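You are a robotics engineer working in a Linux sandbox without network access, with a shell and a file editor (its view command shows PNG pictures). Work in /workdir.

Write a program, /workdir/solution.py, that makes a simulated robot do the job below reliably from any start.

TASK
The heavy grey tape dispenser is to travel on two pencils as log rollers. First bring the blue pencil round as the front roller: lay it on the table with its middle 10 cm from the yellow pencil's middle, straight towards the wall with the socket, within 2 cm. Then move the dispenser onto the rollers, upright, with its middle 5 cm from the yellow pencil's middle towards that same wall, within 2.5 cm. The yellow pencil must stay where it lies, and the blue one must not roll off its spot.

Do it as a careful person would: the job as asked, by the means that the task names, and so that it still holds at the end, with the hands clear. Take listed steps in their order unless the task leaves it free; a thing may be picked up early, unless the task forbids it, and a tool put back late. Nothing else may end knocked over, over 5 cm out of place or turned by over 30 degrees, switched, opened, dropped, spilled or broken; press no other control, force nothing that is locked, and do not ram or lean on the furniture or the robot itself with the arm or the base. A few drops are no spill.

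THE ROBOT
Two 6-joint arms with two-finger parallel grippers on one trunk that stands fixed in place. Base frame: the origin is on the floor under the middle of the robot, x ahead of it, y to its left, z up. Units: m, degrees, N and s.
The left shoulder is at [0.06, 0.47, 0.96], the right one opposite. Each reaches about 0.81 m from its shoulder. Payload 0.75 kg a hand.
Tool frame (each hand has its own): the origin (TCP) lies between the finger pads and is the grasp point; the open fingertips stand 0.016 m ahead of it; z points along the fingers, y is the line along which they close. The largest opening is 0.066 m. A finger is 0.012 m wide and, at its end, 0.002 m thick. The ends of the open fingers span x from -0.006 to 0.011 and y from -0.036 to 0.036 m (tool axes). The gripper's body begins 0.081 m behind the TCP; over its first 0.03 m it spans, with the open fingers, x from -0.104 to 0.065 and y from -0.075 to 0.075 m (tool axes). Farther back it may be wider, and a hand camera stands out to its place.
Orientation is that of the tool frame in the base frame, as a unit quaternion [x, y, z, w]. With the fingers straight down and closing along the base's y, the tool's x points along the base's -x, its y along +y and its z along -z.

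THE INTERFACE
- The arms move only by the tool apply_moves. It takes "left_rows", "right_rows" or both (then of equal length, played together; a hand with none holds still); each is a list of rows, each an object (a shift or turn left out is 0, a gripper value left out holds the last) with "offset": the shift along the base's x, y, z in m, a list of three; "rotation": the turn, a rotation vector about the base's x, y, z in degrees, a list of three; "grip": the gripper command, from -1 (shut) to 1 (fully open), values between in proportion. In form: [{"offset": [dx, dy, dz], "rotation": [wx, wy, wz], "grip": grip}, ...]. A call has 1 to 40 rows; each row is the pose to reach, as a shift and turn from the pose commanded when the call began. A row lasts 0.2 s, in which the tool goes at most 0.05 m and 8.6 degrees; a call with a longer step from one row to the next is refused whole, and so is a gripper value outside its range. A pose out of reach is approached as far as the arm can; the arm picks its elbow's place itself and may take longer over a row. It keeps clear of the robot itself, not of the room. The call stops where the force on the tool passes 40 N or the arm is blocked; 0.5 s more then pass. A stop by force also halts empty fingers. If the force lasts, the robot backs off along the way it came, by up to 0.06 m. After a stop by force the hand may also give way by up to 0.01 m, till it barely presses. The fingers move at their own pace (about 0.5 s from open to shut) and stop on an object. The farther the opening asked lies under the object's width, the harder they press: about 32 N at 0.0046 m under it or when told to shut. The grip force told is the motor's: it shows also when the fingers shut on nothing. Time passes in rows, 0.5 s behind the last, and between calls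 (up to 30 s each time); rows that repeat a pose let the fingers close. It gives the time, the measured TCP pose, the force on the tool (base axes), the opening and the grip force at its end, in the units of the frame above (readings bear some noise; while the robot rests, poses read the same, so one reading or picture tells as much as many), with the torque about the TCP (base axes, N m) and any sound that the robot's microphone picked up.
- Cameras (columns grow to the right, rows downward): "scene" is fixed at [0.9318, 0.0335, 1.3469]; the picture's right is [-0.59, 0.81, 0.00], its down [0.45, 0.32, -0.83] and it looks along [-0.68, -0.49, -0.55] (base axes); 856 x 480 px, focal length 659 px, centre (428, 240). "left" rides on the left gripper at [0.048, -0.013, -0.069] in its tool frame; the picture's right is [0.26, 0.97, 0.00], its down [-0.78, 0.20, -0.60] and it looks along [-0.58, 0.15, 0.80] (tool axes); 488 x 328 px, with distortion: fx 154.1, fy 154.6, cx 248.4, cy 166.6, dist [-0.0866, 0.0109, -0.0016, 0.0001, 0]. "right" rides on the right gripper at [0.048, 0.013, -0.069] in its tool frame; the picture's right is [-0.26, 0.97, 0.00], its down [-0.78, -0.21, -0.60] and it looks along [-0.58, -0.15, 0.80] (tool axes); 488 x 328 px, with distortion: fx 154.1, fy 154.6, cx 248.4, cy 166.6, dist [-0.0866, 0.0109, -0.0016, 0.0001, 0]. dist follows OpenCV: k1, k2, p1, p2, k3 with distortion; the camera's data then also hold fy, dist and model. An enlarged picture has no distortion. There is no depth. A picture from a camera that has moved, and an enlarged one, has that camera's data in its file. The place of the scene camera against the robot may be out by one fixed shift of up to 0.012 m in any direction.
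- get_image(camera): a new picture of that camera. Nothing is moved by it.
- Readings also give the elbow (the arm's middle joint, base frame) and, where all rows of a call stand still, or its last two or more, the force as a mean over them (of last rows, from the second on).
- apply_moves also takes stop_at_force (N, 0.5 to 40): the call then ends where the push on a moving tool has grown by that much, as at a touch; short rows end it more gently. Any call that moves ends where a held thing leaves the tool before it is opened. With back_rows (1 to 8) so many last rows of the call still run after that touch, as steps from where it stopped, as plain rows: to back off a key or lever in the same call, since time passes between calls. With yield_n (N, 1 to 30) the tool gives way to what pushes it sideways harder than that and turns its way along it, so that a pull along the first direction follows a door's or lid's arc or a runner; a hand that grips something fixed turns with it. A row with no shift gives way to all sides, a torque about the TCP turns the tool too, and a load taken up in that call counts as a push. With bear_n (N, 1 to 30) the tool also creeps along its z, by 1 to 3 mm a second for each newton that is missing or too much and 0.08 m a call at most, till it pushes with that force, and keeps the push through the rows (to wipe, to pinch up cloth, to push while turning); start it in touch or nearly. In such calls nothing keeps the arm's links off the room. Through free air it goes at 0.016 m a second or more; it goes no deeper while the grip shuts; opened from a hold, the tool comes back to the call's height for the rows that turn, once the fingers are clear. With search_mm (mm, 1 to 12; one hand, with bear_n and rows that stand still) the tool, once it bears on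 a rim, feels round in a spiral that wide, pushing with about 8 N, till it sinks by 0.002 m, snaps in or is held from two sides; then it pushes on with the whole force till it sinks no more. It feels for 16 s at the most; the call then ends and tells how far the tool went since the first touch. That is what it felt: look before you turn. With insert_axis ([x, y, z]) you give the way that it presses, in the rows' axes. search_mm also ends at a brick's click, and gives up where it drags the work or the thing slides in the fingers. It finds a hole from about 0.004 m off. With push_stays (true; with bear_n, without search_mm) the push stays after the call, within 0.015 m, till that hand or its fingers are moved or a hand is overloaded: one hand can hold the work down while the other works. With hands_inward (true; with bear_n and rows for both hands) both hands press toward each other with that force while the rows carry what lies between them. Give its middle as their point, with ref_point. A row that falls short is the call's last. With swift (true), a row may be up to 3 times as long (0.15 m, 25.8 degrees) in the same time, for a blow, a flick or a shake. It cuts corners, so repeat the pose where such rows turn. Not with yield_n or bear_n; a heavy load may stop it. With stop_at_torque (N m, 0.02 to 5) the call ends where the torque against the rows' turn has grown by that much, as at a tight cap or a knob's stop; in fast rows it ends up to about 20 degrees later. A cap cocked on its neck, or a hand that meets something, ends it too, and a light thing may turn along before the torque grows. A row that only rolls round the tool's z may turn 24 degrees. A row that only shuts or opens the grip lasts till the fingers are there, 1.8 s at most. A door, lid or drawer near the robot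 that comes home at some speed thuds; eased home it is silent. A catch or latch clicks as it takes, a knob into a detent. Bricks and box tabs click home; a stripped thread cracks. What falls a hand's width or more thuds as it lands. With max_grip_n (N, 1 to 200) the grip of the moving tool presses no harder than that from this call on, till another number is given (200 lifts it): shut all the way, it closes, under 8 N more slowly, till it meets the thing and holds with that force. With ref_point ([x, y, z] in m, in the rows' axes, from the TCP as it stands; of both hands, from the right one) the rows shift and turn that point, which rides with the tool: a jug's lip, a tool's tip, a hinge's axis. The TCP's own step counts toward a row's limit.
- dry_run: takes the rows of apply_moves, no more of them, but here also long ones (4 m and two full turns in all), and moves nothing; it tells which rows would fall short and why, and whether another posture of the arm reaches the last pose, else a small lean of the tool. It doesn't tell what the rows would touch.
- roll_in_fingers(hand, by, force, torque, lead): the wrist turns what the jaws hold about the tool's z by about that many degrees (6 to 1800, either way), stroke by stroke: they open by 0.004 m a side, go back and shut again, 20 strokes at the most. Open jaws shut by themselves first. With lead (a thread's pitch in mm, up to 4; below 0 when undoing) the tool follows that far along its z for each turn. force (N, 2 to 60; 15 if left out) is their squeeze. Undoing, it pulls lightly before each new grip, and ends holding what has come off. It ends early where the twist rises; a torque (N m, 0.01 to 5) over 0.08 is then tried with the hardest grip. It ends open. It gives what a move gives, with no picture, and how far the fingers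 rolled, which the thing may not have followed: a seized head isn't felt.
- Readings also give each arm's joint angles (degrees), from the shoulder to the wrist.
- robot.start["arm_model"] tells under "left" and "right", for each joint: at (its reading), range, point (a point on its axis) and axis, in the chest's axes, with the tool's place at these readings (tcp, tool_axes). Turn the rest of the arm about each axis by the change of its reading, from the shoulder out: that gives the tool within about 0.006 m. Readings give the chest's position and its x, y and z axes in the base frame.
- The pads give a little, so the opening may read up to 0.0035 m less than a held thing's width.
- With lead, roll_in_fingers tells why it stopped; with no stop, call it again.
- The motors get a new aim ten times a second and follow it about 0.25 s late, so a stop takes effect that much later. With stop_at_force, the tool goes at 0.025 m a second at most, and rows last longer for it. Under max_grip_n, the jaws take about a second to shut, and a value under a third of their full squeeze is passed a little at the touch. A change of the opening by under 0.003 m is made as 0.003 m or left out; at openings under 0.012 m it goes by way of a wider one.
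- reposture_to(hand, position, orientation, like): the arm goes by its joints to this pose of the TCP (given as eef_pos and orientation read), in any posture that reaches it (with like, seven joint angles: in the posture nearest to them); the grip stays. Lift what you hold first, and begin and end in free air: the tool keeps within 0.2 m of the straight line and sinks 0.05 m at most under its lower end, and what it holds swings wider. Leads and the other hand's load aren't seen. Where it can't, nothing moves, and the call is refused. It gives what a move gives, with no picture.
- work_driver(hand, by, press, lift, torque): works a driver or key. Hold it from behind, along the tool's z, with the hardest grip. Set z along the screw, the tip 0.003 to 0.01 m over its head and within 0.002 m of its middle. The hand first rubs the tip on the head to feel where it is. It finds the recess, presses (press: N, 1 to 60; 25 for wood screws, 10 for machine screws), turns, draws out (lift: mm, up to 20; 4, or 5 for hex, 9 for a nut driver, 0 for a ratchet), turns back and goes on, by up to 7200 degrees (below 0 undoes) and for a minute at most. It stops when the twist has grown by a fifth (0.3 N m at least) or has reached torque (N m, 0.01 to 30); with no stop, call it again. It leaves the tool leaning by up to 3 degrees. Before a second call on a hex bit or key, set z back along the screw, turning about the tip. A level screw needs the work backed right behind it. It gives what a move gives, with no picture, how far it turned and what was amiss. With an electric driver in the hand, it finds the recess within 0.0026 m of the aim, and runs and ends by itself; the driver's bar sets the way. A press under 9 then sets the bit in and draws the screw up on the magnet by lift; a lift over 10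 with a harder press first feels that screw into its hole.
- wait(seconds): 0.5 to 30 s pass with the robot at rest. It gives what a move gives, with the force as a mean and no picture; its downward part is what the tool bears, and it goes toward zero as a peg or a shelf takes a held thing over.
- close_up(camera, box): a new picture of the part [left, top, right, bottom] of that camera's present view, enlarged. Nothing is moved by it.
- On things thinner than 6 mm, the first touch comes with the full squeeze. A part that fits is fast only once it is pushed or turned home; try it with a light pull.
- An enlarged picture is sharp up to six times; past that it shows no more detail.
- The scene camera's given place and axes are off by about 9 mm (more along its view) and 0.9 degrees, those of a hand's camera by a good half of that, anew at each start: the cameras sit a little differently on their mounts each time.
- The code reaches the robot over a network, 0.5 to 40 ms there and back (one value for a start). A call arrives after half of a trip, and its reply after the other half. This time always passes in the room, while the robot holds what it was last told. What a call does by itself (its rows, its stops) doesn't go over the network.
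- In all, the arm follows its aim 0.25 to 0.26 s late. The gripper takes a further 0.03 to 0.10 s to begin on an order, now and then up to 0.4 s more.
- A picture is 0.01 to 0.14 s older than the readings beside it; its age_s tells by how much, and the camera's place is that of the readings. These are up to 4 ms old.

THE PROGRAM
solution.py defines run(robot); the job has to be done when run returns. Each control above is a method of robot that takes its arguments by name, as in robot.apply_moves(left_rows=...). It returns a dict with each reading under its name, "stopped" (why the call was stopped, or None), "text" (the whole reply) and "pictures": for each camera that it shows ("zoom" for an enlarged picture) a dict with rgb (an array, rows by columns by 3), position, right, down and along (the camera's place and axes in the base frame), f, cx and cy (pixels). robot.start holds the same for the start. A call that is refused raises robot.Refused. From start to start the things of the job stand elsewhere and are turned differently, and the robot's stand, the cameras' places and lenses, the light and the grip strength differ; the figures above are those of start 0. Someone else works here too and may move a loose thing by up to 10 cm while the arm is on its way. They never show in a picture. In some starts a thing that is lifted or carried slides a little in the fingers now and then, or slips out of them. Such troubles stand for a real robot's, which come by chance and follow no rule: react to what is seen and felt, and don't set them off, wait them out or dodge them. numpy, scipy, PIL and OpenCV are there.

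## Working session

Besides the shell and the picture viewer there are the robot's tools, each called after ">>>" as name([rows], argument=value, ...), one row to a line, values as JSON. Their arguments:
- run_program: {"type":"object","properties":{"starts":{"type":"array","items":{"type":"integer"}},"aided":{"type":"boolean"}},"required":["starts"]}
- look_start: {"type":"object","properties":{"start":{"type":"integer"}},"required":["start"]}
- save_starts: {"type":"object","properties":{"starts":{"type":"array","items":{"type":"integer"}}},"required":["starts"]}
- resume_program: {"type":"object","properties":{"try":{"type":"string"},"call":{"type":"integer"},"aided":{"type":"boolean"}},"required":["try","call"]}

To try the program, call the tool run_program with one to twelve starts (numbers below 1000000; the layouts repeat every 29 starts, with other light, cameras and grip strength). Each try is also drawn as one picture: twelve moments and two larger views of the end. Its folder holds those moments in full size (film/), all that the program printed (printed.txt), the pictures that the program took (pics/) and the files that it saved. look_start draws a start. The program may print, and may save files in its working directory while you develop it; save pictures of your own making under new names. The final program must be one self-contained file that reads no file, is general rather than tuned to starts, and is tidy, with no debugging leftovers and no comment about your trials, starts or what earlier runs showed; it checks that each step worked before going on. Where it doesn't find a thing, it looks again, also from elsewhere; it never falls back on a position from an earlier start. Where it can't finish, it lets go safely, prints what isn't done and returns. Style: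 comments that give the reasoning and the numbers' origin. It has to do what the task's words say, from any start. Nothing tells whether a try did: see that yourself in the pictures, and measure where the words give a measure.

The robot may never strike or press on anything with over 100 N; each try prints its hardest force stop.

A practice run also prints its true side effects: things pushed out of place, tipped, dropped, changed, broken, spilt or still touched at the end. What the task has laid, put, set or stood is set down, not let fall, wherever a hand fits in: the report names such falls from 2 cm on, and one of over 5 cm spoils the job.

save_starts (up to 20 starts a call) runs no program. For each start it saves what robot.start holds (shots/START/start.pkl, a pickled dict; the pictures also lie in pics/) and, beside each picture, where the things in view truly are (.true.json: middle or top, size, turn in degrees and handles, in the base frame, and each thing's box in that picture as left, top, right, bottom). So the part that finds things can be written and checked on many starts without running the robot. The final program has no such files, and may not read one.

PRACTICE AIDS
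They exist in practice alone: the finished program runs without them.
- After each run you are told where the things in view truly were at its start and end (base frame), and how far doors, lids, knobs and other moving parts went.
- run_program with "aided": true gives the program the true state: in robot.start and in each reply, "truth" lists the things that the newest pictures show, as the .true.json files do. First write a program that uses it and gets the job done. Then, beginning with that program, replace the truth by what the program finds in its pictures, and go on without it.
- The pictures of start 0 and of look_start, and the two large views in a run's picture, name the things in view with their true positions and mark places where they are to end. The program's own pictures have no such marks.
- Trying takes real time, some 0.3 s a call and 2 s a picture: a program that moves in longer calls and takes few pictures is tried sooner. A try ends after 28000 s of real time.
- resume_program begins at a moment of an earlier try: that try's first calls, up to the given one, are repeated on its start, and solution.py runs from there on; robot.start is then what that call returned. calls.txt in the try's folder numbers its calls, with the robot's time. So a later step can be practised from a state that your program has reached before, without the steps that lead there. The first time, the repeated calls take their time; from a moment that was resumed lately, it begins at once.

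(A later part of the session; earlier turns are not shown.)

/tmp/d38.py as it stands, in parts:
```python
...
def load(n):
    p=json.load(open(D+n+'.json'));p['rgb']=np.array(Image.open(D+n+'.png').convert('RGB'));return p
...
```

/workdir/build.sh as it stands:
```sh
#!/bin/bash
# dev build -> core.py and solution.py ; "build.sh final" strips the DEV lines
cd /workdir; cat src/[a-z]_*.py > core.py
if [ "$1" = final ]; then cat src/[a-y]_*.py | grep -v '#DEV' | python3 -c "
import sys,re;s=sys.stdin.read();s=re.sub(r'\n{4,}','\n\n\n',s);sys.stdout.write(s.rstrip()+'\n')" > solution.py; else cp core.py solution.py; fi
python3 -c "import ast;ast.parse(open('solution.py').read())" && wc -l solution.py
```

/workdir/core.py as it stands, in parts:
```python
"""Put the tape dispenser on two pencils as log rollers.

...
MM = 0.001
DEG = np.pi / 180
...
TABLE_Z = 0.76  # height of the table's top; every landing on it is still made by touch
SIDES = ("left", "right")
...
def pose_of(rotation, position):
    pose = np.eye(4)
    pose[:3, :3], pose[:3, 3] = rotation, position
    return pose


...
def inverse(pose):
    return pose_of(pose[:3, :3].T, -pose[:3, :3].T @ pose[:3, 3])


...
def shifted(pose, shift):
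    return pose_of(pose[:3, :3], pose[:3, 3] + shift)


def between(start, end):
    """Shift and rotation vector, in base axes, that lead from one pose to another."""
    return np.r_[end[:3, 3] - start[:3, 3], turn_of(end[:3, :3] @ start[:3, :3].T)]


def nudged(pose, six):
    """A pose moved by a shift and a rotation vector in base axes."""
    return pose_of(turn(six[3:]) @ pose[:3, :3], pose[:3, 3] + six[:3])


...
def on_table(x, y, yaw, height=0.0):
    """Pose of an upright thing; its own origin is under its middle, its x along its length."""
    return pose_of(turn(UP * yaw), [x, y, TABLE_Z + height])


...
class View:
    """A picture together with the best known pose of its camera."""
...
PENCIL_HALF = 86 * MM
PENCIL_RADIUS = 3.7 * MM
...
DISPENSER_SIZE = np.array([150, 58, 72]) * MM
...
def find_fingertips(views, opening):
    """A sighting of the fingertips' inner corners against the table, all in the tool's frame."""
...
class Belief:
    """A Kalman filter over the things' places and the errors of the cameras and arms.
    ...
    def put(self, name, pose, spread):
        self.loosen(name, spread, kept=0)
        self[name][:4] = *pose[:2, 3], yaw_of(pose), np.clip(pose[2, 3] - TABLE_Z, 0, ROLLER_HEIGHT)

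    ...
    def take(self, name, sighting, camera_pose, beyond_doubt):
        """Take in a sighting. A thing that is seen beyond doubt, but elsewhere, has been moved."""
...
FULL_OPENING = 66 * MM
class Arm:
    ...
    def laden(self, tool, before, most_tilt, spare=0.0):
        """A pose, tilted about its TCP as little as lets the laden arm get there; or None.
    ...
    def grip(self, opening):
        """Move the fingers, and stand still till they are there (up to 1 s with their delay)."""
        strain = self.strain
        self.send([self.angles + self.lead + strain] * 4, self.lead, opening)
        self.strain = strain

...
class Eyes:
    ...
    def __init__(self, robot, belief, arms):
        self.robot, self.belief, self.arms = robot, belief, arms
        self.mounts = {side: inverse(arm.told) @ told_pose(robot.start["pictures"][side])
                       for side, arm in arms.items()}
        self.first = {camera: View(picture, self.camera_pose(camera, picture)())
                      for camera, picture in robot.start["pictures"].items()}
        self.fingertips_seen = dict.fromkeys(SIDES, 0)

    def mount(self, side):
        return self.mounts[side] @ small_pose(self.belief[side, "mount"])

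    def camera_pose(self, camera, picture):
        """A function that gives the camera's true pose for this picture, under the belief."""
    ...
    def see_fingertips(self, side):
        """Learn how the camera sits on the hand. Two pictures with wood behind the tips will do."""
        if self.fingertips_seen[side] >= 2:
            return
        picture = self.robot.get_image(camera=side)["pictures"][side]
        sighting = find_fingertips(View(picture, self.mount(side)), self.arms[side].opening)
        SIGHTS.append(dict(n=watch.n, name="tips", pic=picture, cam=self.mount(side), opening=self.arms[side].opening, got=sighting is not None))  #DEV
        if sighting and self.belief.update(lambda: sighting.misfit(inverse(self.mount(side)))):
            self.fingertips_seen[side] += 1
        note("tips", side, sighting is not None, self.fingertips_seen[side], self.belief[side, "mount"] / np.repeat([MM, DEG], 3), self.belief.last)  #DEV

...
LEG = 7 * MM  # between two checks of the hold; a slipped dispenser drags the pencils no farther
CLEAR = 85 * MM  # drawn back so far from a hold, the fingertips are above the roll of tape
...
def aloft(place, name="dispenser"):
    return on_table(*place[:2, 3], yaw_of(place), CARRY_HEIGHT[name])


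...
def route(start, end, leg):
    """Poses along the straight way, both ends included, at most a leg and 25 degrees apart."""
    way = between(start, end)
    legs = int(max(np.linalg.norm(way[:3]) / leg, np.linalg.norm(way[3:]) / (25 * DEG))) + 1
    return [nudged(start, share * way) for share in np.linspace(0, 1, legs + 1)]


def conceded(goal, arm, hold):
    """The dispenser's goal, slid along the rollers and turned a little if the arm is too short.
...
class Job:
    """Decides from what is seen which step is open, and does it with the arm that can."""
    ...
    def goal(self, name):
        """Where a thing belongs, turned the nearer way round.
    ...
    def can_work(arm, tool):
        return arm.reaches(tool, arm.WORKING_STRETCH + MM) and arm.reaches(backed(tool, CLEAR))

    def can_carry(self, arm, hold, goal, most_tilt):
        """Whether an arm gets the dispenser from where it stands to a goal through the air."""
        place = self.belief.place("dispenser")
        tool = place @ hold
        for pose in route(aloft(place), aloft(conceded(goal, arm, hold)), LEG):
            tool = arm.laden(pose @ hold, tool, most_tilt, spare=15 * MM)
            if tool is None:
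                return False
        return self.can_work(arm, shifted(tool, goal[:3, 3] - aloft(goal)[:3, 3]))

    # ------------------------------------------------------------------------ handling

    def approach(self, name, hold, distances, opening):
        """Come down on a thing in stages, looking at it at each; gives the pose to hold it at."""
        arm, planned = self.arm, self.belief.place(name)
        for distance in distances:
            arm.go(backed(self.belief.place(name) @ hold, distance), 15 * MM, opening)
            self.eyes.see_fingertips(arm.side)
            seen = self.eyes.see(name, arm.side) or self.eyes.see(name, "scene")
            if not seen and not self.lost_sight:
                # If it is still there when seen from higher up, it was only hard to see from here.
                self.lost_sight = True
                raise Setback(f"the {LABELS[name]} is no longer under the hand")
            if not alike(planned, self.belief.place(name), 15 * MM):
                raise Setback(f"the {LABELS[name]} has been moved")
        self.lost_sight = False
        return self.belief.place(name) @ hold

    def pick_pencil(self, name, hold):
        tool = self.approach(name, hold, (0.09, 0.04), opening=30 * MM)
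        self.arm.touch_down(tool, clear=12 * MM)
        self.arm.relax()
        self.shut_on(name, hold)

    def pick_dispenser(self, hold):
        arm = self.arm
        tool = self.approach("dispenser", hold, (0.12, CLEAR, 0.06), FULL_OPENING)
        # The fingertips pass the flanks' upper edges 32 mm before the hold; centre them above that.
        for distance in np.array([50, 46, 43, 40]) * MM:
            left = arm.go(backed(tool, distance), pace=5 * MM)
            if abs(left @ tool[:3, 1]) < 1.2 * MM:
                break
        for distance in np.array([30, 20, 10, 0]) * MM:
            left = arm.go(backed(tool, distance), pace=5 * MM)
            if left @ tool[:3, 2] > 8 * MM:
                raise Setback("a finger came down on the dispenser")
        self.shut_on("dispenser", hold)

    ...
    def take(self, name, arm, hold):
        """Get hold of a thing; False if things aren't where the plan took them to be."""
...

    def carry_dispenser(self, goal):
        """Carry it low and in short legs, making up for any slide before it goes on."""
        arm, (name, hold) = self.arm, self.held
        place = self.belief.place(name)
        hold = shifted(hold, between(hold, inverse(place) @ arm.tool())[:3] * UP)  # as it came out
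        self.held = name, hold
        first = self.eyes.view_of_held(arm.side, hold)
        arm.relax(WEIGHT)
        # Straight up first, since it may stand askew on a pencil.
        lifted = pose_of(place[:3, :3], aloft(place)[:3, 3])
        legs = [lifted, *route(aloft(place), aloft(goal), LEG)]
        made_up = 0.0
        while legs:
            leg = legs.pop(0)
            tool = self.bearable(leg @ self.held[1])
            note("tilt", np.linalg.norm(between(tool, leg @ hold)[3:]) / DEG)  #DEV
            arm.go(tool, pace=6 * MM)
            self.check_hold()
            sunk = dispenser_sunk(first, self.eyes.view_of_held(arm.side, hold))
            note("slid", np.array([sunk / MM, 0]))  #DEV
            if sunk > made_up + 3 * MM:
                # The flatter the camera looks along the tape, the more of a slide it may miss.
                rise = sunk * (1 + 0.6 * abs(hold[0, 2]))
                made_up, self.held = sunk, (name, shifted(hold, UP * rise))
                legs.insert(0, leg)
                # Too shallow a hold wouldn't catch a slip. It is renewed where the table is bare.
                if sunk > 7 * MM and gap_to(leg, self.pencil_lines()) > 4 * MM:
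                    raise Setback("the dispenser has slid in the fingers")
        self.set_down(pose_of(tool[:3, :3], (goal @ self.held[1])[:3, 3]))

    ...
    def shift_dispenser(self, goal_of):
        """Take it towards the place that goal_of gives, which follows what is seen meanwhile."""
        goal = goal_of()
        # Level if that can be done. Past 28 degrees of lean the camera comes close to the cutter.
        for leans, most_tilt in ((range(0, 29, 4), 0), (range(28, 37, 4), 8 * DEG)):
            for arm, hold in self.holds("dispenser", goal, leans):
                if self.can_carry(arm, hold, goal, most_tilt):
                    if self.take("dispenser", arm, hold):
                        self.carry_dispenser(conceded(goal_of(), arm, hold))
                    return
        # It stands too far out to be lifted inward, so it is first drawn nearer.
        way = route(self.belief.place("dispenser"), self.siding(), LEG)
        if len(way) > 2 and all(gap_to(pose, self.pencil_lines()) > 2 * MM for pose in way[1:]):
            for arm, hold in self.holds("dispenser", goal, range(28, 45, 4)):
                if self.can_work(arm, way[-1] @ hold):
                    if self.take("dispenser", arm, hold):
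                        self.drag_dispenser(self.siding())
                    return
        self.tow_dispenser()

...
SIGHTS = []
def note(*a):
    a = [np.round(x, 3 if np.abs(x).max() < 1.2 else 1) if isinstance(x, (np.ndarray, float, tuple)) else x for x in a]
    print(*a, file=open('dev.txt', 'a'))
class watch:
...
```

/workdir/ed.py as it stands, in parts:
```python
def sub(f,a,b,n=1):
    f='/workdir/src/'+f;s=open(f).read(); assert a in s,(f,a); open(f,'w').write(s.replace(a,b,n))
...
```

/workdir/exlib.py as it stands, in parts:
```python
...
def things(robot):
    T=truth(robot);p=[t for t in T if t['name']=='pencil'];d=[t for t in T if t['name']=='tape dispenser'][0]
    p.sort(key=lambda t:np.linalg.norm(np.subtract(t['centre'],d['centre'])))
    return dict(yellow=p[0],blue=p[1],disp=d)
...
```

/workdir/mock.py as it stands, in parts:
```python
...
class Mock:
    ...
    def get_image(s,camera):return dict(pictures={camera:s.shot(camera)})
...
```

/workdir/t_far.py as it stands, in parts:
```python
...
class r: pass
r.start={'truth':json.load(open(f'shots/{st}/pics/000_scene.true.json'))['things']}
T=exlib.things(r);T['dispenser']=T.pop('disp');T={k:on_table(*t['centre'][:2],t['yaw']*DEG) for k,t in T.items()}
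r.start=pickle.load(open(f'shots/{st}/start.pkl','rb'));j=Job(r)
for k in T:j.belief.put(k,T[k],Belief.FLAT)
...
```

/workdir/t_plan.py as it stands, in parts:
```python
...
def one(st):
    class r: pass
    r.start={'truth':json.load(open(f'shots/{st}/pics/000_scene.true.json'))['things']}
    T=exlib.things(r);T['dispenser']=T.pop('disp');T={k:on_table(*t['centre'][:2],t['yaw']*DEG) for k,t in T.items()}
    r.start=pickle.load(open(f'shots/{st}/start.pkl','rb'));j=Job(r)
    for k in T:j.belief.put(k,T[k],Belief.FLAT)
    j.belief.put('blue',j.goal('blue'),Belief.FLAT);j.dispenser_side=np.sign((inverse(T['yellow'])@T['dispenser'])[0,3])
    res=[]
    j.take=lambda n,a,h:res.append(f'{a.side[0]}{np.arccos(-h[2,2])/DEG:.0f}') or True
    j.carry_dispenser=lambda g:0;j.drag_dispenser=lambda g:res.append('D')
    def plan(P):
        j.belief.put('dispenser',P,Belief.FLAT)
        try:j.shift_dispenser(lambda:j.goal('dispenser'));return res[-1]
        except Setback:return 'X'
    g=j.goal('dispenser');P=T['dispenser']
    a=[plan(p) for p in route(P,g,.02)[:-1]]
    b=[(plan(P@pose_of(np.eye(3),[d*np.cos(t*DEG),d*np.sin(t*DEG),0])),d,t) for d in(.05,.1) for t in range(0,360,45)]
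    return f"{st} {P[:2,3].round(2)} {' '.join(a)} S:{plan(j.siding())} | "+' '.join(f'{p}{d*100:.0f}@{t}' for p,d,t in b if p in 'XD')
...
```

```bash
cd /workdir && python3 - <<'E'
from ed import sub
sub('i_eyes.py','''        self.fingertips_seen = dict.fromkeys(SIDES, 0)
''','''        self.fingertips_seen = dict.fromkeys(SIDES, 0)
        self.open_hand = {side: [] for side in SIDES}  # its pictures with the fingers fully open
        for side, arm in arms.items():
            if arm.opening > FULL_OPENING - MM:
                self.open_hand[side].append(robot.start["pictures"][side])
''')
sub('i_eyes.py','''        """Learn how the camera sits on the hand. Two pictures with wood behind the tips will do."""
        if self.fingertips_seen[side] >= 2:
            return
        picture = self.robot.get_image(camera=side)["pictures"][side]
        sighting = find_fingertips(View(picture, self.mount(side)), self.arms[side].opening)
        SIGHTS.append(dict(n=watch.n, name="tips", pic=picture,''','''        """Learn how the camera sits on the open hand. Two sightings of the tips will do."""
        arm, pictures = self.arms[side], self.open_hand[side]
        if self.fingertips_seen[side] >= 2 or arm.opening < FULL_OPENING - MM:
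            return
        pictures.append(self.robot.get_image(camera=side)["pictures"][side])
        if arm.tool()[2, 3] > TABLE_Z + 0.12:
            return  # from so high, the tips show against the clutter beyond the bare wood
        views = [View(picture, self.mount(side)) for picture in pictures[-6:]]
        sighting = find_fingertips(views, arm.opening)
        SIGHTS.append(dict(n=watch.n, name="tips", pic=pictures[-1],''')
sub('j_job.py','def approach(self, name, hold, distances, opening):','def approach(self, name, hold, distances):')
sub('j_job.py','distance), 15 * MM, opening)','distance), 15 * MM, FULL_OPENING)')
sub('j_job.py','''(0.09, 0.04), opening=30 * MM)
''','''(0.09, 0.04))
        self.arm.grip(30 * MM)  # 11 mm to spare on either side
''')
sub('j_job.py','(0.12, CLEAR, 0.06), FULL_OPENING)','(0.12, CLEAR, 0.06))')
sub('j_job.py','''    def can_carry(self, arm, hold, goal, most_tilt):
        """Whether an arm gets the dispenser from where it stands to a goal through the air."""
        place = self.belief.place("dispenser")
        tool = place @ hold
        for pose in route(aloft(place), aloft(conceded(goal, arm, hold)), LEG):
            tool = arm.laden(pose @ hold, tool, most_tilt, spare=15 * MM)
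            if tool is None:
                return False
        return self.can_work(arm, shifted(tool, goal[:3, 3] - aloft(goal)[:3, 3]))
''','''    def flight(self, arm, hold, goal, line_up):
        """The dispenser's poses on its way through the air to a goal; the last is its landing.

        Lined up before it comes over the rollers, it lands level on both if it slips. On one
        alone it would land as a wedge, and roll that one away.
        """
        landing = conceded(goal, arm, hold)
        start, end = aloft(self.belief.place("dispenser")), aloft(landing)
        if not line_up:
            return [*route(start, end, LEG), landing]
        # Its flat underside overhangs each roller by 21 mm, half of which is left for errors.
        lane = np.array([10 * MM, PENCIL_HALF + DISPENSER_SIZE[1] / 2, 0])
        offset = between(end, start)[:3] @ goal[:3, :3]
        entry = shifted(end, goal[:3, :3] @ np.clip(offset, -lane, lane))
        return [*route(start, entry, LEG), *route(entry, end, LEG)[1:], landing]

    def can_carry(self, arm, hold, flight, most_tilt):
        """Whether an arm gets the dispenser from where it stands along a flight."""
        tool = self.belief.place("dispenser") @ hold
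        for pose in flight[:-1]:
            tool = arm.laden(pose @ hold, tool, most_tilt, spare=15 * MM)
            if tool is None:
                return False
        return self.can_work(arm, nudged(tool, between(*flight[-2:])))
''')
sub('j_job.py','def carry_dispenser(self, goal):','def carry_dispenser(self, flight):')
sub('j_job.py','''        legs = [lifted, *route(aloft(place), aloft(goal), LEG)]
''','''        *legs, landing = lifted, *flight
''')
sub('j_job.py','(goal @ self.held[1])[:3, 3]))','(landing @ self.held[1])[:3, 3]))')
sub('j_job.py','''        goal = goal_of()
        # Level''','''        goal = goal_of()
        onto_rollers = goal[2, 3] > TABLE_Z + PENCIL_RADIUS
        # Level''')
sub('j_job.py','''                if self.can_carry(arm, hold, goal, most_tilt):
                    if self.take("dispenser", arm, hold):
                        self.carry_dispenser(conceded(goal_of(), arm, hold))
                    return
''','''                for line_up in (onto_rollers, False):
                    if self.can_carry(arm, hold, self.flight(arm, hold, goal, line_up), most_tilt):
                        note("lineup", line_up, most_tilt)  #DEV
                        if self.take("dispenser", arm, hold):
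                            self.carry_dispenser(self.flight(arm, hold, goal_of(), line_up))
                        return
''')
E
./build.sh && cat > t_line.py <<'E'
import sys,pickle,json,exlib,multiprocessing as mp
import core
from core import *
N=[]
core.note=lambda *a:N.append(a)
def one(st):
    class r: pass
    r.start={'truth':json.load(open(f'shots/{st}/pics/000_scene.true.json'))['things']}
    try:T=exlib.things(r);T['dispenser']=T.pop('disp');T={k:on_table(*t['centre'][:2],t['yaw']*DEG) for k,t in T.items()}
    except Exception:return f'{st} ?'
    r.start=pickle.load(open(f'shots/{st}/start.pkl','rb'));j=Job(r)
    for k in T:j.belief.put(k,T[k],Belief.FLAT)
    j.belief.put('blue',j.goal('blue'),Belief.FLAT);j.dispenser_side=np.sign((inverse(T['yellow'])@T['dispenser'])[0,3]);res=[]
    j.take=lambda n,a,h:res.append(f' {a.side[0]}{np.arccos(-h[2,2])/DEG:.0f}') or True
    j.carry_dispenser=lambda f:res.append(('L' if N[-1][1] else 's')+('t' if N[-1][2] else ''))
    j.drag_dispenser=lambda g:res.append('drag')
    for d in ((0,0),(-.07,0),(.07,0),(0,.07)):
        j.belief.put('dispenser',T['dispenser']@pose_of(np.eye(3),[*d,0]),Belief.FLAT)
        try:j.shift_dispenser(lambda:j.goal('dispenser'))
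        except Setback:res.append(' X')
    return f'{st}:'+''.join(res)
with mp.Pool(2) as p:print(' | '.join(p.map(one,range(29))))
E
timeout 300 python3 t_line.py; timeout 250 python3 mock.py 3 | tail -2; cp final_v2.py solution.py
```

```text
1540 solution.py
0: r28drag r28drag r24drag r24drag | 1: l12L l12L l12L l12L | 2: l0L l0L l12L l0L | 3: l0L l0L l0L l0L | 4: l20L l20L l20L l20L | 5: l28Lt l28Lt l28Lt l28Lt | 6: l0L l0L l0L l0L | 7: l0L l0L l0L l0L | 8: l0L l0L l20L l0L | 9: l16L l16L l16L l16L | 10: l28Lt l28Lt l28Lt l28Lt | 11: l4L l4L l16L l4L | 12: l0L l0L l0L l0L | 13: l0L l0L l0L l0L | 14: l0L l0L l0L l0L | 15: l0L l0L l0L l0L | 16: l8L l8L l20L l8L | 17: l8L l8L l8L l8L | 18: l28Lt l28Lt l28Lt l28Lt | 19: l8L l8L l8L l8L | 20: l28Lt l28Lt l28Lt l28Lt | 21: l12L l12L l12L l12L | 22: l0L l0L l0L l0L | 23: l28Lt l28Lt l28Lt l28Lt | 24: l4L l4L l4L l4L | 25: l28Lt l28Lt l28Lt l28Lt | 26: l4L l4L l4L l4L | 27: l28Lt l28Lt l28Lt l28Lt | 28: l8L l8L l8L l8L
calls 153 t 119.9 off [0.6, 2.7, 1.3]
MOCK end ['3'] [0.0, 2.5, 0.6]
```

```bash
cd /workdir && ./build.sh final && awk 'length>100 {print FNR": "length}' solution.py; grep -n "note(\|watch\|SIGHTS\|TIPLOG\|truth\|#DEV" solution.py; cp solution.py final_v3.py; rm -rf src_v3; cp -r src src_v3
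```

```text
1484 solution.py
```

>>> run_program(starts=[4002,4031,4007,4010,4012,4018,4021,4024,4025,4027,4028,4029])

```text
start 4002: the program ran to its end; ended at 183 s after 181 calls; force stops 0; side effects: none; picture: runs/032_start4002/film.png
truly, at the start (base frame, m): pencil middle [0.42, -0.776, 0.764], turned -135.0 degrees; table front strip top [0.392, -0.704, 0.76], turned -135.0 degrees; tape dispenser middle [0.689, -0.421, 0.796], turned -45.0 degrees; pencil middle [0.507, -0.575, 0.764], turned -135.0 degrees
truly, at the end (base frame, m): pencil middle [0.578, -0.641, 0.764], turned -135.0 degrees; table front strip top [0.392, -0.704, 0.76], turned -135.0 degrees; tape dispenser middle [0.544, -0.61, 0.803], turned -44.0 degrees; pencil middle [0.508, -0.576, 0.764], turned -135.0 degrees
Done.

start 4031: the program ran to its end; ended at 206 s after 203 calls; force stops 0; side effects: none; picture: runs/032_start4031/film.png
truly, at the start (base frame, m): pencil middle [0.42, -0.776, 0.764], turned -135.0 degrees; table front strip top [0.392, -0.704, 0.76], turned -135.0 degrees; tape dispenser middle [0.689, -0.421, 0.796], turned -45.0 degrees; pencil middle [0.507, -0.575, 0.764], turned -135.0 degrees
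truly, at the end (base frame, m): pencil middle [0.575, -0.644, 0.764], turned -134.0 degrees; table front strip top [0.392, -0.704, 0.76], turned -135.0 degrees; tape dispenser middle [0.546, -0.611, 0.803], turned -44.0 degrees; pencil middle [0.508, -0.575, 0.764], turned -135.0 degrees
Setback: the dispenser has been moved
Done.

start 4007: the program ran to its end; ended at 142 s after 171 calls; force stops 0; side effects: none; picture: runs/032_start4007/film.png
truly, at the start (base frame, m): pencil middle [0.478, -0.151, 0.764], turned -90.0 degrees; table front strip top [0.375, -0.22, 0.76], turned -90.0 degrees; tape dispenser middle [0.349, 0.167, 0.796], turned 0.0 degrees; pencil middle [0.38, -0.051, 0.764], turned -90.0 degrees; water brush middle [0.564, -0.169, 0.772], turned 147.0 degrees; blue card middle [0.585, 0.135, 0.76], its own corners [[0.526, 0.172, 0.76], [0.531, 0.09, 0.76], [0.644, 0.098, 0.76], [0.639, 0.18, 0.76]], 100% lying open; gift box lid middle [0.585, 0.28, 0.788], turned -94.0 degrees; pen cap middle [0.596, -0.05, 0.771], turned -103.0 degrees; brush head middle [0.62, -0.128, 0.772], turned 151.0 degrees; pen cap middle [0.586, -0.004, 0.771], turned -105.0 degrees; pen cap middle [0.606, -0.039, 0.771], turned 74.0 degrees; gift box middle [0.585, 0.28, 0.776], turned -94.0 degrees; pen cap middle [0.61, -0.025, 0.771], turned -95.0 degrees; pen cap middle [0.603, 0.004, 0.771], turned 72.0 degrees; melon brush pen middle [0.649, -0.064, 0.77], turned -103.0 degrees; harbour brush pen middle [0.638, -0.02, 0.77], turned -105.0 degrees
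truly, at the end (base frame, m): pencil middle [0.484, -0.053, 0.764], turned -90.0 degrees; table front strip top [0.375, -0.22, 0.76], turned -90.0 degrees; tape dispenser middle [0.432, -0.05, 0.803], turned -1.0 degrees; pencil middle [0.382, -0.051, 0.764], turned -90.0 degrees; tumbler middle [0.59, 0.42, 0.806], turned -90.0 degrees; blank white card middle [0.567, -0.416, 0.765], its own corners [[0.525, -0.472, 0.765], [0.607, -0.473, 0.765], [0.609, -0.36, 0.765], [0.527, -0.359, 0.765]], 100% lying open; sponge middle [0.58, -0.575, 0.776]
Done.

start 4010: the program ran to its end; ended at 136 s after 144 calls; force stops 0; side effects: none; picture: runs/032_start4010/film.png
truly, at the start (base frame, m): pencil middle [0.393, -0.201, 0.764], turned -90.0 degrees; table front strip top [0.325, -0.17, 0.76], turned -90.0 degrees; tape dispenser middle [0.387, 0.115, 0.796], turned 0.0 degrees; pencil middle [0.295, -0.014, 0.764], turned -90.0 degrees; water brush middle [0.514, -0.119, 0.772], turned 147.0 degrees; blank white card middle [0.517, -0.366, 0.765], its own corners [[0.475, -0.422, 0.765], [0.557, -0.423, 0.765], [0.559, -0.31, 0.765], [0.477, -0.309, 0.765]], 100% lying open; terry cloth middle [0.644, -0.268, 0.772], its own corners [[0.656, -0.173, 0.768], [0.629, -0.319, 0.768], [0.631, -0.402, 0.772], [0.604, -0.191, 0.781]], 52% lying open; flamingo card middle [0.619, -0.098, 0.765], its own corners [[0.557, -0.065, 0.765], [0.568, -0.146, 0.765], [0.68, -0.131, 0.765], [0.669, -0.05, 0.765]], 100% lying open; pen cap middle [0.536, 0.046, 0.771], turned -105.0 degrees; glass craft mat middle [0.65, -0.171, 0.762], turned -90.0 degrees; pen cap middle [0.553, 0.054, 0.771], turned 72.0 degrees; blue card middle [0.535,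 0.185, 0.76], its own corners [[0.476, 0.222, 0.76], [0.481, 0.14, 0.76], [0.594, 0.148, 0.76], [0.589, 0.23, 0.76]], 100% lying open; rosehip brush pen middle [0.609, -0.002, 0.77], turned 74.0 degrees; harbour brush pen middle [0.588, 0.03, 0.77], turned -105.0 degrees; foxglove brush pen middle [0.613, 0.01, 0.77], turned -95.0 degrees; gift box lid middle [0.535, 0.33, 0.788], turned -94.0 degrees
truly, at the end (base frame, m): pencil middle [0.395, -0.014, 0.764], turned -91.0 degrees; table front strip top [0.325, -0.17, 0.76], turned -90.0 degrees; tape dispenser middle [0.347, -0.018, 0.803], turned 1.0 degrees; pencil middle [0.296, -0.015, 0.764], turned -90.0 degrees; tumbler middle [0.54, 0.47, 0.806], turned -90.0 degrees; sponge middle [0.53, -0.525, 0.776]; blank white card middle [0.517, -0.366, 0.765], its own corners [[0.475, -0.422, 0.765], [0.557, -0.423, 0.765], [0.559, -0.31, 0.765], [0.477, -0.309, 0.765]], 100% lying open
Done.

start 4012: the program ran to its end; ended at 170 s after 190 calls; force stops 0; side effects: none; picture: runs/032_start4012/film.png
truly, at the start (base frame, m): pencil middle [0.453, -0.214, 0.764], turned -90.0 degrees; table front strip top [0.375, -0.22, 0.76], turned -90.0 degrees; tape dispenser middle [0.327, 0.157, 0.796], turned 0.0 degrees; pencil middle [0.375, -0.05, 0.764], turned -90.0 degrees; water brush middle [0.564, -0.169, 0.772], turned 147.0 degrees; brush head middle [0.62, -0.128, 0.772], turned 151.0 degrees; pen cap middle [0.596, -0.05, 0.771], turned -103.0 degrees; blue card middle [0.585, 0.135, 0.76], its own corners [[0.526, 0.172, 0.76], [0.531, 0.09, 0.76], [0.644, 0.098, 0.76], [0.639, 0.18, 0.76]], 100% lying open; pen cap middle [0.606, -0.039, 0.771], turned 74.0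 degrees; blank white card middle [0.567, -0.416, 0.765], its own corners [[0.525, -0.472, 0.765], [0.607, -0.473, 0.765], [0.609, -0.36, 0.765], [0.527, -0.359, 0.765]], 100% lying open; pen cap middle [0.586, -0.004, 0.771], turned -105.0 degrees; pen cap middle [0.61, -0.025, 0.771], turned -95.0 degrees; gift box lid middle [0.585, 0.28, 0.788], turned -94.0 degrees; pen cap middle [0.603, 0.004, 0.771], turned 72.0 degrees; flamingo card middle [0.669, -0.148, 0.765], its own corners [[0.607, -0.115, 0.765], [0.618, -0.197, 0.765], [0.73, -0.181, 0.765], [0.719, -0.1, 0.765]], 100% lying open; gift box middle [0.585, 0.28, 0.776], turned -94.0 degrees
truly, at the end (base frame, m): pencil middle [0.475, -0.051, 0.764], turned -90.0 degrees; table front strip top [0.375, -0.22, 0.76], turned -90.0 degrees; tape dispenser middle [0.432, -0.053, 0.803], turned -3.0 degrees; pencil middle [0.376, -0.051, 0.764], turned -90.0 degrees; tumbler middle [0.59, 0.42, 0.806], turned -90.0 degrees; blank white card middle [0.567, -0.416, 0.765], its own corners [[0.525, -0.472, 0.765], [0.607, -0.473, 0.765], [0.609, -0.36, 0.765], [0.527, -0.359, 0.765]], 100% lying open; sponge middle [0.58, -0.575, 0.776]; gift box lid middle [0.585, 0.28, 0.788], turned -94.0 degrees
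Setback: the dispenser has been moved
Done.

start 4018: the program ran to its end; ended at 128 s after 139 calls; force stops 0; side effects: none; picture: runs/032_start4018/film.png
truly, at the start (base frame, m): pencil middle [0.423, -0.175, 0.764], turned -90.0 degrees; table front strip top [0.325, -0.17, 0.76], turned -90.0 degrees; tape dispenser middle [0.381, 0.11, 0.796], turned 0.0 degrees; pencil middle [0.33, -0.02, 0.764], turned -90.0 degrees; water brush middle [0.514, -0.119, 0.772], turned 147.0 degrees; blank white card middle [0.517, -0.366, 0.765], its own corners [[0.475, -0.422, 0.765], [0.557, -0.423, 0.765], [0.559, -0.31, 0.765], [0.477, -0.309, 0.765]], 100% lying open; blue card middle [0.535, 0.185, 0.76], its own corners [[0.476, 0.222, 0.76], [0.481, 0.14, 0.76], [0.594, 0.148, 0.76], [0.589, 0.23, 0.76]], 100% lying open; flamingo card middle [0.619, -0.098, 0.765], its own corners [[0.557, -0.065, 0.765], [0.568, -0.147, 0.765], [0.68, -0.131, 0.765], [0.669, -0.05, 0.765]], 100% lying open; terry cloth middle [0.644, -0.268, 0.772], its own corners [[0.656, -0.173, 0.768], [0.629, -0.319, 0.768], [0.631, -0.402, 0.772], [0.604, -0.191, 0.781]], 52% lying open; glass craft mat middle [0.65, -0.171, 0.762], turned -90.0 degrees; melon brush pen middle [0.599, -0.014, 0.77], turned -103.0 degrees; harbour brush pen middle [0.588, 0.03, 0.77], turned -105.0 degrees; rosehip brush pen middle [0.609, -0.003, 0.77], turned 74.0 degrees; lagoon brush pen middle [0.606, 0.037, 0.77], turned 72.0 degrees; gift box lid middle [0.535, 0.33, 0.788], turned -94.0 degrees; foxglove brush pen middle [0.613, 0.01, 0.77], turned -95.0 degrees
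truly, at the end (base frame, m): pencil middle [0.429, -0.023, 0.764], turned -90.0 degrees; table front strip top [0.325, -0.17, 0.76], turned -90.0 degrees; tape dispenser middle [0.378, -0.022, 0.803], turned 0.0 degrees; pencil middle [0.331, -0.02, 0.764], turned -90.0 degrees; tumbler middle [0.54, 0.47, 0.806], turned -90.0 degrees; sponge middle [0.53, -0.525, 0.776]; blank white card middle [0.517, -0.366, 0.765], its own corners [[0.475, -0.422, 0.765], [0.557, -0.423, 0.765], [0.559, -0.31, 0.765], [0.477, -0.309, 0.765]], 100% lying open; gift box lid middle [0.535, 0.33, 0.788], turned -94.0 degrees; gift box middle [0.535, 0.33, 0.776], turned -94.0 degrees; measuring jug middle [0.67, 0.58, 0.832], turned 10.0 degrees
Done.

start 4021: the program ran to its end; ended at 153 s after 172 calls; force stops 0; side effects: none; picture: runs/032_start4021/film.png
truly, at the start (base frame, m): pencil middle [0.412, -0.161, 0.764], turned -90.0 degrees; table front strip top [0.325, -0.17, 0.76], turned -90.0 degrees; tape dispenser middle [0.308, 0.181, 0.796], turned 0.0 degrees; pencil middle [0.313, -0.03, 0.764], turned -90.0 degrees; blue card middle [0.535, 0.185, 0.76], its own corners [[0.476, 0.222, 0.76], [0.481, 0.14, 0.76], [0.594, 0.148, 0.76], [0.589, 0.23, 0.76]], 100% lying open; pen cap middle [0.536, 0.046, 0.771], turned -105.0 degrees; water brush middle [0.514, -0.119, 0.772], turned 147.0 degrees; pen cap middle [0.553, 0.054, 0.771], turned 72.0 degrees; pen cap middle [0.546, 0.0, 0.771], turned -103.0 degrees; gift box lid middle [0.535, 0.33, 0.788], turned -94.0 degrees; brush head middle [0.57, -0.078, 0.772], turned 151.0 degrees; harbour brush pen middle [0.588, 0.03, 0.77], turned -105.0 degrees; gift box middle [0.535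, 0.33, 0.776], turned -94.0 degrees; lagoon brush pen middle [0.606, 0.037, 0.77], turned 72.0 degrees; blank white card middle [0.517, -0.366, 0.765], its own corners [[0.475, -0.422, 0.765], [0.557, -0.423, 0.765], [0.559, -0.31, 0.765], [0.477, -0.309, 0.765]], 100% lying open; foxglove brush pen middle [0.613, 0.01, 0.77], turned -95.0 degrees
truly, at the end (base frame, m): pencil middle [0.413, -0.031, 0.764], turned -91.0 degrees; table front strip top [0.325, -0.17, 0.76], turned -90.0 degrees; tape dispenser middle [0.36, -0.031, 0.803], turned 0.0 degrees; pencil middle [0.314, -0.03, 0.764], turned -90.0 degrees; tumbler middle [0.54, 0.47, 0.806], turned -90.0 degrees; sponge middle [0.53, -0.525, 0.776]; blank white card middle [0.517, -0.366, 0.765], its own corners [[0.475, -0.422, 0.765], [0.557, -0.423, 0.765], [0.559, -0.31, 0.765], [0.477, -0.309, 0.765]], 100% lying open; gift box lid middle [0.535, 0.33, 0.788], turned -94.0 degrees; gift box middle [0.535, 0.33, 0.776], turned -94.0 degrees; measuring jug middle [0.67, 0.58, 0.832], turned 10.0 degrees
Done.

start 4024: the program ran to its end; ended at 128 s after 140 calls; force stops 0; side effects: none; picture: runs/032_start4024/film.png
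truly, at the start (base frame, m): pencil middle [0.398, -0.133, 0.764], turned -90.0 degrees; table front strip top [0.325, -0.12, 0.76], turned -90.0 degrees; tape dispenser middle [0.384, 0.159, 0.796], turned 0.0 degrees; pencil middle [0.327, 0.024, 0.764], turned -90.0 degrees; pen cap middle [0.536, 0.096, 0.771], turned -105.0 degrees; water brush middle [0.514, -0.069, 0.772], turned 147.0 degrees; blue card middle [0.535, 0.235, 0.76], its own corners [[0.476, 0.272, 0.76], [0.481, 0.19, 0.76], [0.594, 0.198, 0.76], [0.589, 0.28, 0.76]], 100% lying open; pen cap middle [0.553, 0.104, 0.771], turned 72.0 degrees; pen cap middle [0.56, 0.075, 0.771], turned -95.0 degrees; pen cap middle [0.546, 0.05, 0.771], turned -103.0 degrees; blank white card middle [0.517, -0.316, 0.765], its own corners [[0.475, -0.372, 0.765], [0.557, -0.373, 0.765], [0.559, -0.26, 0.765], [0.477, -0.259, 0.765]], 100% lying open; pen cap middle [0.556, 0.061, 0.771], turned 74.0 degrees; gift box lid middle [0.535, 0.38, 0.788], turned -94.0 degrees; harbour brush pen middle [0.589, 0.08, 0.77], turned -105.0 degrees; lagoon brush pen middle [0.606, 0.087, 0.77], turned 72.0 degrees; gift box middle [0.535, 0.38, 0.776], turned -94.0 degrees
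truly, at the end (base frame, m): pencil middle [0.422, 0.024, 0.764], turned -91.0 degrees; table front strip top [0.325, -0.12, 0.76], turned -90.0 degrees; tape dispenser middle [0.378, 0.021, 0.803], turned 1.0 degrees; pencil middle [0.327, 0.024, 0.764], turned -90.0 degrees; sponge middle [0.53, -0.475, 0.776]; tumbler middle [0.54, 0.52, 0.806], turned -90.0 degrees; gift box lid middle [0.535, 0.38, 0.788], turned -94.0 degrees; gift box middle [0.535, 0.38, 0.776], turned -94.0 degrees; blank white card middle [0.517, -0.316, 0.765], its own corners [[0.475, -0.372, 0.765], [0.557, -0.373, 0.765], [0.559, -0.26, 0.765], [0.477, -0.259, 0.765]], 100% lying open
Done.

start 4025: the program ran to its end; ended at 157 s after 176 calls; force stops 0; side effects: none; picture: runs/032_start4025/film.png
truly, at the start (base frame, m): pencil middle [0.455, -0.186, 0.764], turned -90.0 degrees; table front strip top [0.375, -0.22, 0.76], turned -90.0 degrees; tape dispenser middle [0.324, 0.118, 0.796], turned 0.0 degrees; pencil middle [0.373, -0.073, 0.764], turned -90.0 degrees; blue card middle [0.585, 0.135, 0.76], its own corners [[0.526, 0.172, 0.76], [0.531, 0.09, 0.76], [0.644, 0.098, 0.76], [0.639, 0.18, 0.76]], 100% lying open; water brush middle [0.564, -0.169, 0.772], turned 147.0 degrees; gift box lid middle [0.585, 0.28, 0.788], turned -94.0 degrees; blank white card middle [0.567, -0.416, 0.765], its own corners [[0.525, -0.472, 0.765], [0.607, -0.473, 0.765], [0.609, -0.36, 0.765], [0.527, -0.359, 0.765]], 100% lying open; gift box middle [0.585, 0.28, 0.776], turned -94.0 degrees; terry cloth middle [0.694, -0.318, 0.772], its own corners [[0.706, -0.223, 0.768], [0.679, -0.369, 0.768], [0.681, -0.452, 0.772], [0.654, -0.241, 0.781]],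 52% lying open; lagoon brush pen middle [0.656, -0.013, 0.77], turned 72.0 degrees; flamingo card middle [0.669, -0.148, 0.765], its own corners [[0.607, -0.115, 0.765], [0.618, -0.197, 0.765], [0.73, -0.181, 0.765], [0.719, -0.1, 0.765]], 100% lying open; rubber stamp middle [0.705, 0.21, 0.772], turned -96.0 degrees; glass craft mat middle [0.7, -0.221, 0.762], turned -90.0 degrees; tumbler middle [0.59, 0.42, 0.806], turned -90.0 degrees; sponge middle [0.58, -0.575, 0.776]
truly, at the end (base frame, m): pencil middle [0.477, -0.075, 0.764], turned -89.0 degrees; table front strip top [0.375, -0.22, 0.76], turned -90.0 degrees; tape dispenser middle [0.428, -0.073, 0.803], turned -4.0 degrees; pencil middle [0.376, -0.079, 0.764], turned -89.0 degrees; tumbler middle [0.59, 0.42, 0.806], turned -90.0 degrees; blank white card middle [0.567, -0.416, 0.765], its own corners [[0.525, -0.472, 0.765], [0.607, -0.473, 0.765], [0.609, -0.36, 0.765], [0.527, -0.359, 0.765]], 100% lying open; sponge middle [0.58, -0.575, 0.776]; gift box lid middle [0.585, 0.28, 0.788], turned -94.0 degrees
Done.

start 4027: the program ran to its end; ended at 192 s after 214 calls; force stops 0; side effects: none; picture: runs/032_start4027/film.png
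truly, at the start (base frame, m): pencil middle [0.421, -0.225, 0.764], turned -90.0 degrees; table front strip top [0.325, -0.22, 0.76], turned -90.0 degrees; tape dispenser middle [0.327, 0.14, 0.796], turned 0.0 degrees; pencil middle [0.326, -0.075, 0.764], turned -90.0 degrees; water brush middle [0.514, -0.169, 0.772], turned 147.0 degrees; blue card middle [0.535, 0.135, 0.76], its own corners [[0.476, 0.172, 0.76], [0.481, 0.09, 0.76], [0.594, 0.098, 0.76], [0.589, 0.18, 0.76]], 100% lying open; pen cap middle [0.536, -0.004, 0.771], turned -105.0 degrees; pen cap middle [0.553, 0.004, 0.771], turned 72.0 degrees; blank white card middle [0.517, -0.416, 0.765], its own corners [[0.475, -0.472, 0.765], [0.557, -0.473, 0.765], [0.559, -0.36, 0.765], [0.477, -0.359, 0.765]], 100% lying open; gift box lid middle [0.535, 0.28, 0.788], turned -94.0 degrees; pen cap middle [0.56, -0.025, 0.771], turned -95.0 degrees; brush head middle [0.57, -0.128, 0.772], turned 151.0 degrees; pen cap middle [0.546, -0.05, 0.771], turned -103.0 degrees; pen cap middle [0.556, -0.039, 0.771], turned 74.0 degrees; gift box middle [0.535, 0.28, 0.776], turned -94.0 degrees; harbour brush pen middle [0.588, -0.02, 0.77], turned -105.0 degrees
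truly, at the end (base frame, m): pencil middle [0.428, -0.073, 0.764], turned -89.0 degrees; table front strip top [0.325, -0.22, 0.76], turned -90.0 degrees; tape dispenser middle [0.379, -0.075, 0.803], turned -3.0 degrees; pencil middle [0.328, -0.076, 0.764], turned -90.0 degrees; tumbler middle [0.54, 0.42, 0.806], turned -90.0 degrees; blank white card middle [0.517, -0.416, 0.765], its own corners [[0.475, -0.472, 0.765], [0.557, -0.473, 0.765], [0.559, -0.36, 0.765], [0.477, -0.359, 0.765]], 100% lying open; sponge middle [0.53, -0.575, 0.776]; gift box lid middle [0.535, 0.28, 0.788], turned -94.0 degrees
Setback: the dispenser has been moved
Done.

start 4028: the program ran to its end; ended at 142 s after 156 calls; force stops 0; side effects: none; picture: runs/032_start4028/film.png
truly, at the start (base frame, m): pencil middle [0.4, -0.148, 0.764], turned -90.0 degrees; table front strip top [0.325, -0.17, 0.76], turned -90.0 degrees; tape dispenser middle [0.328, 0.159, 0.796], turned 0.0 degrees; pencil middle [0.315, -0.019, 0.764], turned -90.0 degrees; water brush middle [0.514, -0.119, 0.772], turned 147.0 degrees; brush head middle [0.57, -0.078, 0.772], turned 151.0 degrees; blue card middle [0.535, 0.185, 0.76], its own corners [[0.476, 0.222, 0.76], [0.481, 0.14, 0.76], [0.594, 0.148, 0.76], [0.589, 0.23, 0.76]], 100% lying open; blank white card middle [0.517, -0.366, 0.765], its own corners [[0.475, -0.422, 0.765], [0.557, -0.423, 0.765], [0.559, -0.31, 0.765], [0.477, -0.309, 0.765]], 100% lying open; gift box lid middle [0.535, 0.33, 0.788], turned -94.0 degrees; flamingo card middle [0.619, -0.098, 0.765], its own corners [[0.557, -0.065, 0.765], [0.568, -0.147, 0.765], [0.68, -0.131, 0.765], [0.669, -0.05, 0.765]], 100% lying open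; gift box middle [0.535, 0.33, 0.776], turned -94.0 degrees; harbour brush pen middle [0.588, 0.03, 0.77], turned -105.0 degrees; terry cloth middle [0.644, -0.268, 0.772], its own corners [[0.656, -0.173, 0.768], [0.629, -0.319, 0.768], [0.631, -0.402, 0.772], [0.604, -0.191, 0.781]], 52% lying open; glass craft mat middle [0.65, -0.171, 0.762], turned -90.0 degrees; melon brush pen middle [0.599, -0.014, 0.77], turned -103.0 degrees; lagoon brush pen middle [0.606, 0.037, 0.77], turned 72.0 degrees
truly, at the end (base frame, m): pencil middle [0.416, -0.02, 0.764], turned -91.0 degrees; table front strip top [0.325, -0.17, 0.76], turned -90.0 degrees; tape dispenser middle [0.369, -0.024, 0.803], turned 0.0 degrees; pencil middle [0.316, -0.02, 0.764], turned -90.0 degrees; tumbler middle [0.54, 0.47, 0.806], turned -90.0 degrees; sponge middle [0.53, -0.525, 0.776]; gift box lid middle [0.535, 0.33, 0.788], turned -94.0 degrees; blank white card middle [0.517, -0.366, 0.765], its own corners [[0.475, -0.422, 0.765], [0.557, -0.423, 0.765], [0.559, -0.31, 0.765], [0.477, -0.309, 0.765]], 100% lying open; gift box middle [0.535, 0.33, 0.776], turned -94.0 degrees; measuring jug middle [0.67, 0.58, 0.832], turned 10.0 degrees
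Done.

start 4029: the program ran to its end; ended at 193 s after 208 calls; force stops 0; side effects: none; picture: runs/032_start4029/film.png
truly, at the start (base frame, m): pencil middle [0.447, -0.183, 0.764], turned -90.0 degrees; table front strip top [0.375, -0.22, 0.76], turned -90.0 degrees; tape dispenser middle [0.351, 0.159, 0.796], turned 0.0 degrees; pencil middle [0.356, -0.087, 0.764], turned -90.0 degrees; blue card middle [0.585, 0.135, 0.76], its own corners [[0.526, 0.172, 0.76], [0.531, 0.09, 0.76], [0.644, 0.098, 0.76], [0.639, 0.18, 0.76]], 100% lying open; pen cap middle [0.603, 0.004, 0.771], turned 72.0 degrees; gift box lid middle [0.585, 0.28, 0.788], turned -94.0 degrees; pen cap middle [0.596, -0.05, 0.771], turned -103.0 degrees; pen cap middle [0.606, -0.039, 0.771], turned 74.0 degrees; gift box middle [0.585, 0.28, 0.776], turned -94.0 degrees; harbour brush pen middle [0.638, -0.02, 0.77], turned -105.0 degrees; lagoon brush pen middle [0.656, -0.012, 0.77], turned 72.0 degrees; foxglove brush pen middle [0.663, -0.04, 0.77], turned -95.0 degrees; melon brush pen middle [0.649, -0.064, 0.77], turned -103.0 degrees; rosehip brush pen middle [0.659, -0.052, 0.77], turned 74.0 degrees; water brush middle [0.564, -0.169, 0.772], turned 147.0 degrees
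truly, at the end (base frame, m): pencil middle [0.464, -0.09, 0.764], turned -90.0 degrees; table front strip top [0.375, -0.22, 0.76], turned -90.0 degrees; tape dispenser middle [0.416, -0.09, 0.803], turned -7.0 degrees; pencil middle [0.358, -0.091, 0.764], turned -92.0 degrees; tumbler middle [0.59, 0.42, 0.806], turned -90.0 degrees; blank white card middle [0.567, -0.416, 0.765], its own corners [[0.525, -0.472, 0.765], [0.607, -0.473, 0.765], [0.609, -0.36, 0.765], [0.527, -0.359, 0.765]], 100% lying open; sponge middle [0.58, -0.575, 0.776]; gift box lid middle [0.585, 0.28, 0.788], turned -94.0 degrees
Setback: the dispenser has slid in the fingers
Done.
```

```bash
cd /workdir && cmp solution.py final_v3.py && cmp solution.py runs/032_start4029/solution.py && echo same && python3 - <<'E'
import numpy as np
s=np.sqrt(.5)
R={4002:((.507,-.575),(.578,-.641),(.544,-.610),(.508,-.576)),
4031:((.507,-.575),(.575,-.644),(.546,-.611),(.508,-.575)),
4007:((.38,-.051),(.484,-.053),(.432,-.05),(.382,-.051)),
4010:((.295,-.014),(.395,-.014),(.347,-.018),(.296,-.015)),
4012:((.375,-.05),(.475,-.051),(.432,-.053),(.376,-.051)),
4018:((.33,-.02),(.429,-.023),(.378,-.022),(.331,-.02)),
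4021:((.313,-.03),(.413,-.031),(.36,-.031),(.314,-.03)),
4024:((.327,.024),(.422,.024),(.378,.021),(.327,.024)),
4025:((.373,-.073),(.477,-.075),(.428,-.073),(.376,-.079)),
4027:((.326,-.075),(.428,-.073),(.379,-.075),(.328,-.076)),
4028:((.315,-.019),(.416,-.02),(.369,-.024),(.316,-.02)),
4029:((.356,-.087),(.464,-.09),(.416,-.09),(.358,-.091))}
for k,(y0,b,d,y) in R.items():
    y0,b,d,y=map(np.array,(y0,b,d,y));w=np.array([s,-s]) if k%29==0 else np.array([1,0])
    print(k,'blue %.1f  disp %.1f  yellow %.1f mm'%tuple(1e3*np.linalg.norm(v) for v in (b-y0-.1*w,d-y0-.05*w,y-y0)))
E
```

```text
same
4002 blue 4.7  disp 1.7  yellow 1.4 mm
4031 blue 3.2  disp 3.7  yellow 1.0 mm
4007 blue 4.5  disp 2.2  yellow 2.0 mm
4010 blue 0.0  disp 4.5  yellow 1.4 mm
4012 blue 1.0  disp 7.6  yellow 1.4 mm
4018 blue 3.2  disp 2.8  yellow 1.0 mm
4021 blue 1.0  disp 3.2  yellow 1.0 mm
4024 blue 5.0  disp 3.2  yellow 0.0 mm
4025 blue 4.5  disp 5.0  yellow 6.7 mm
4027 blue 2.8  disp 3.0  yellow 2.2 mm
4028 blue 1.4  disp 6.4  yellow 1.4 mm
4029 blue 8.5  disp 10.4  yellow 4.5 mm
```

View /workdir/runs/032_start4029/film.png

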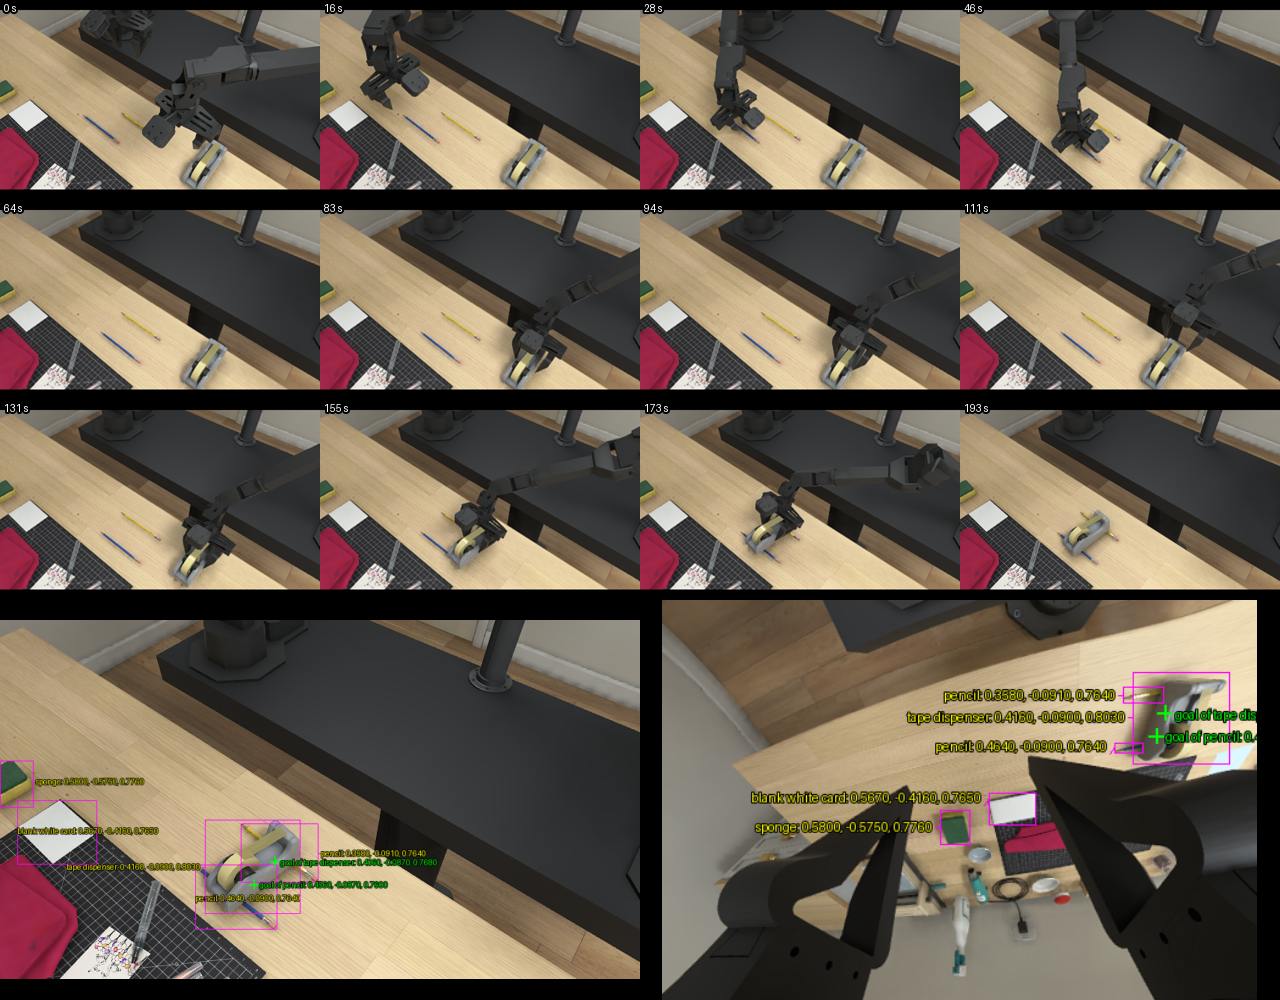

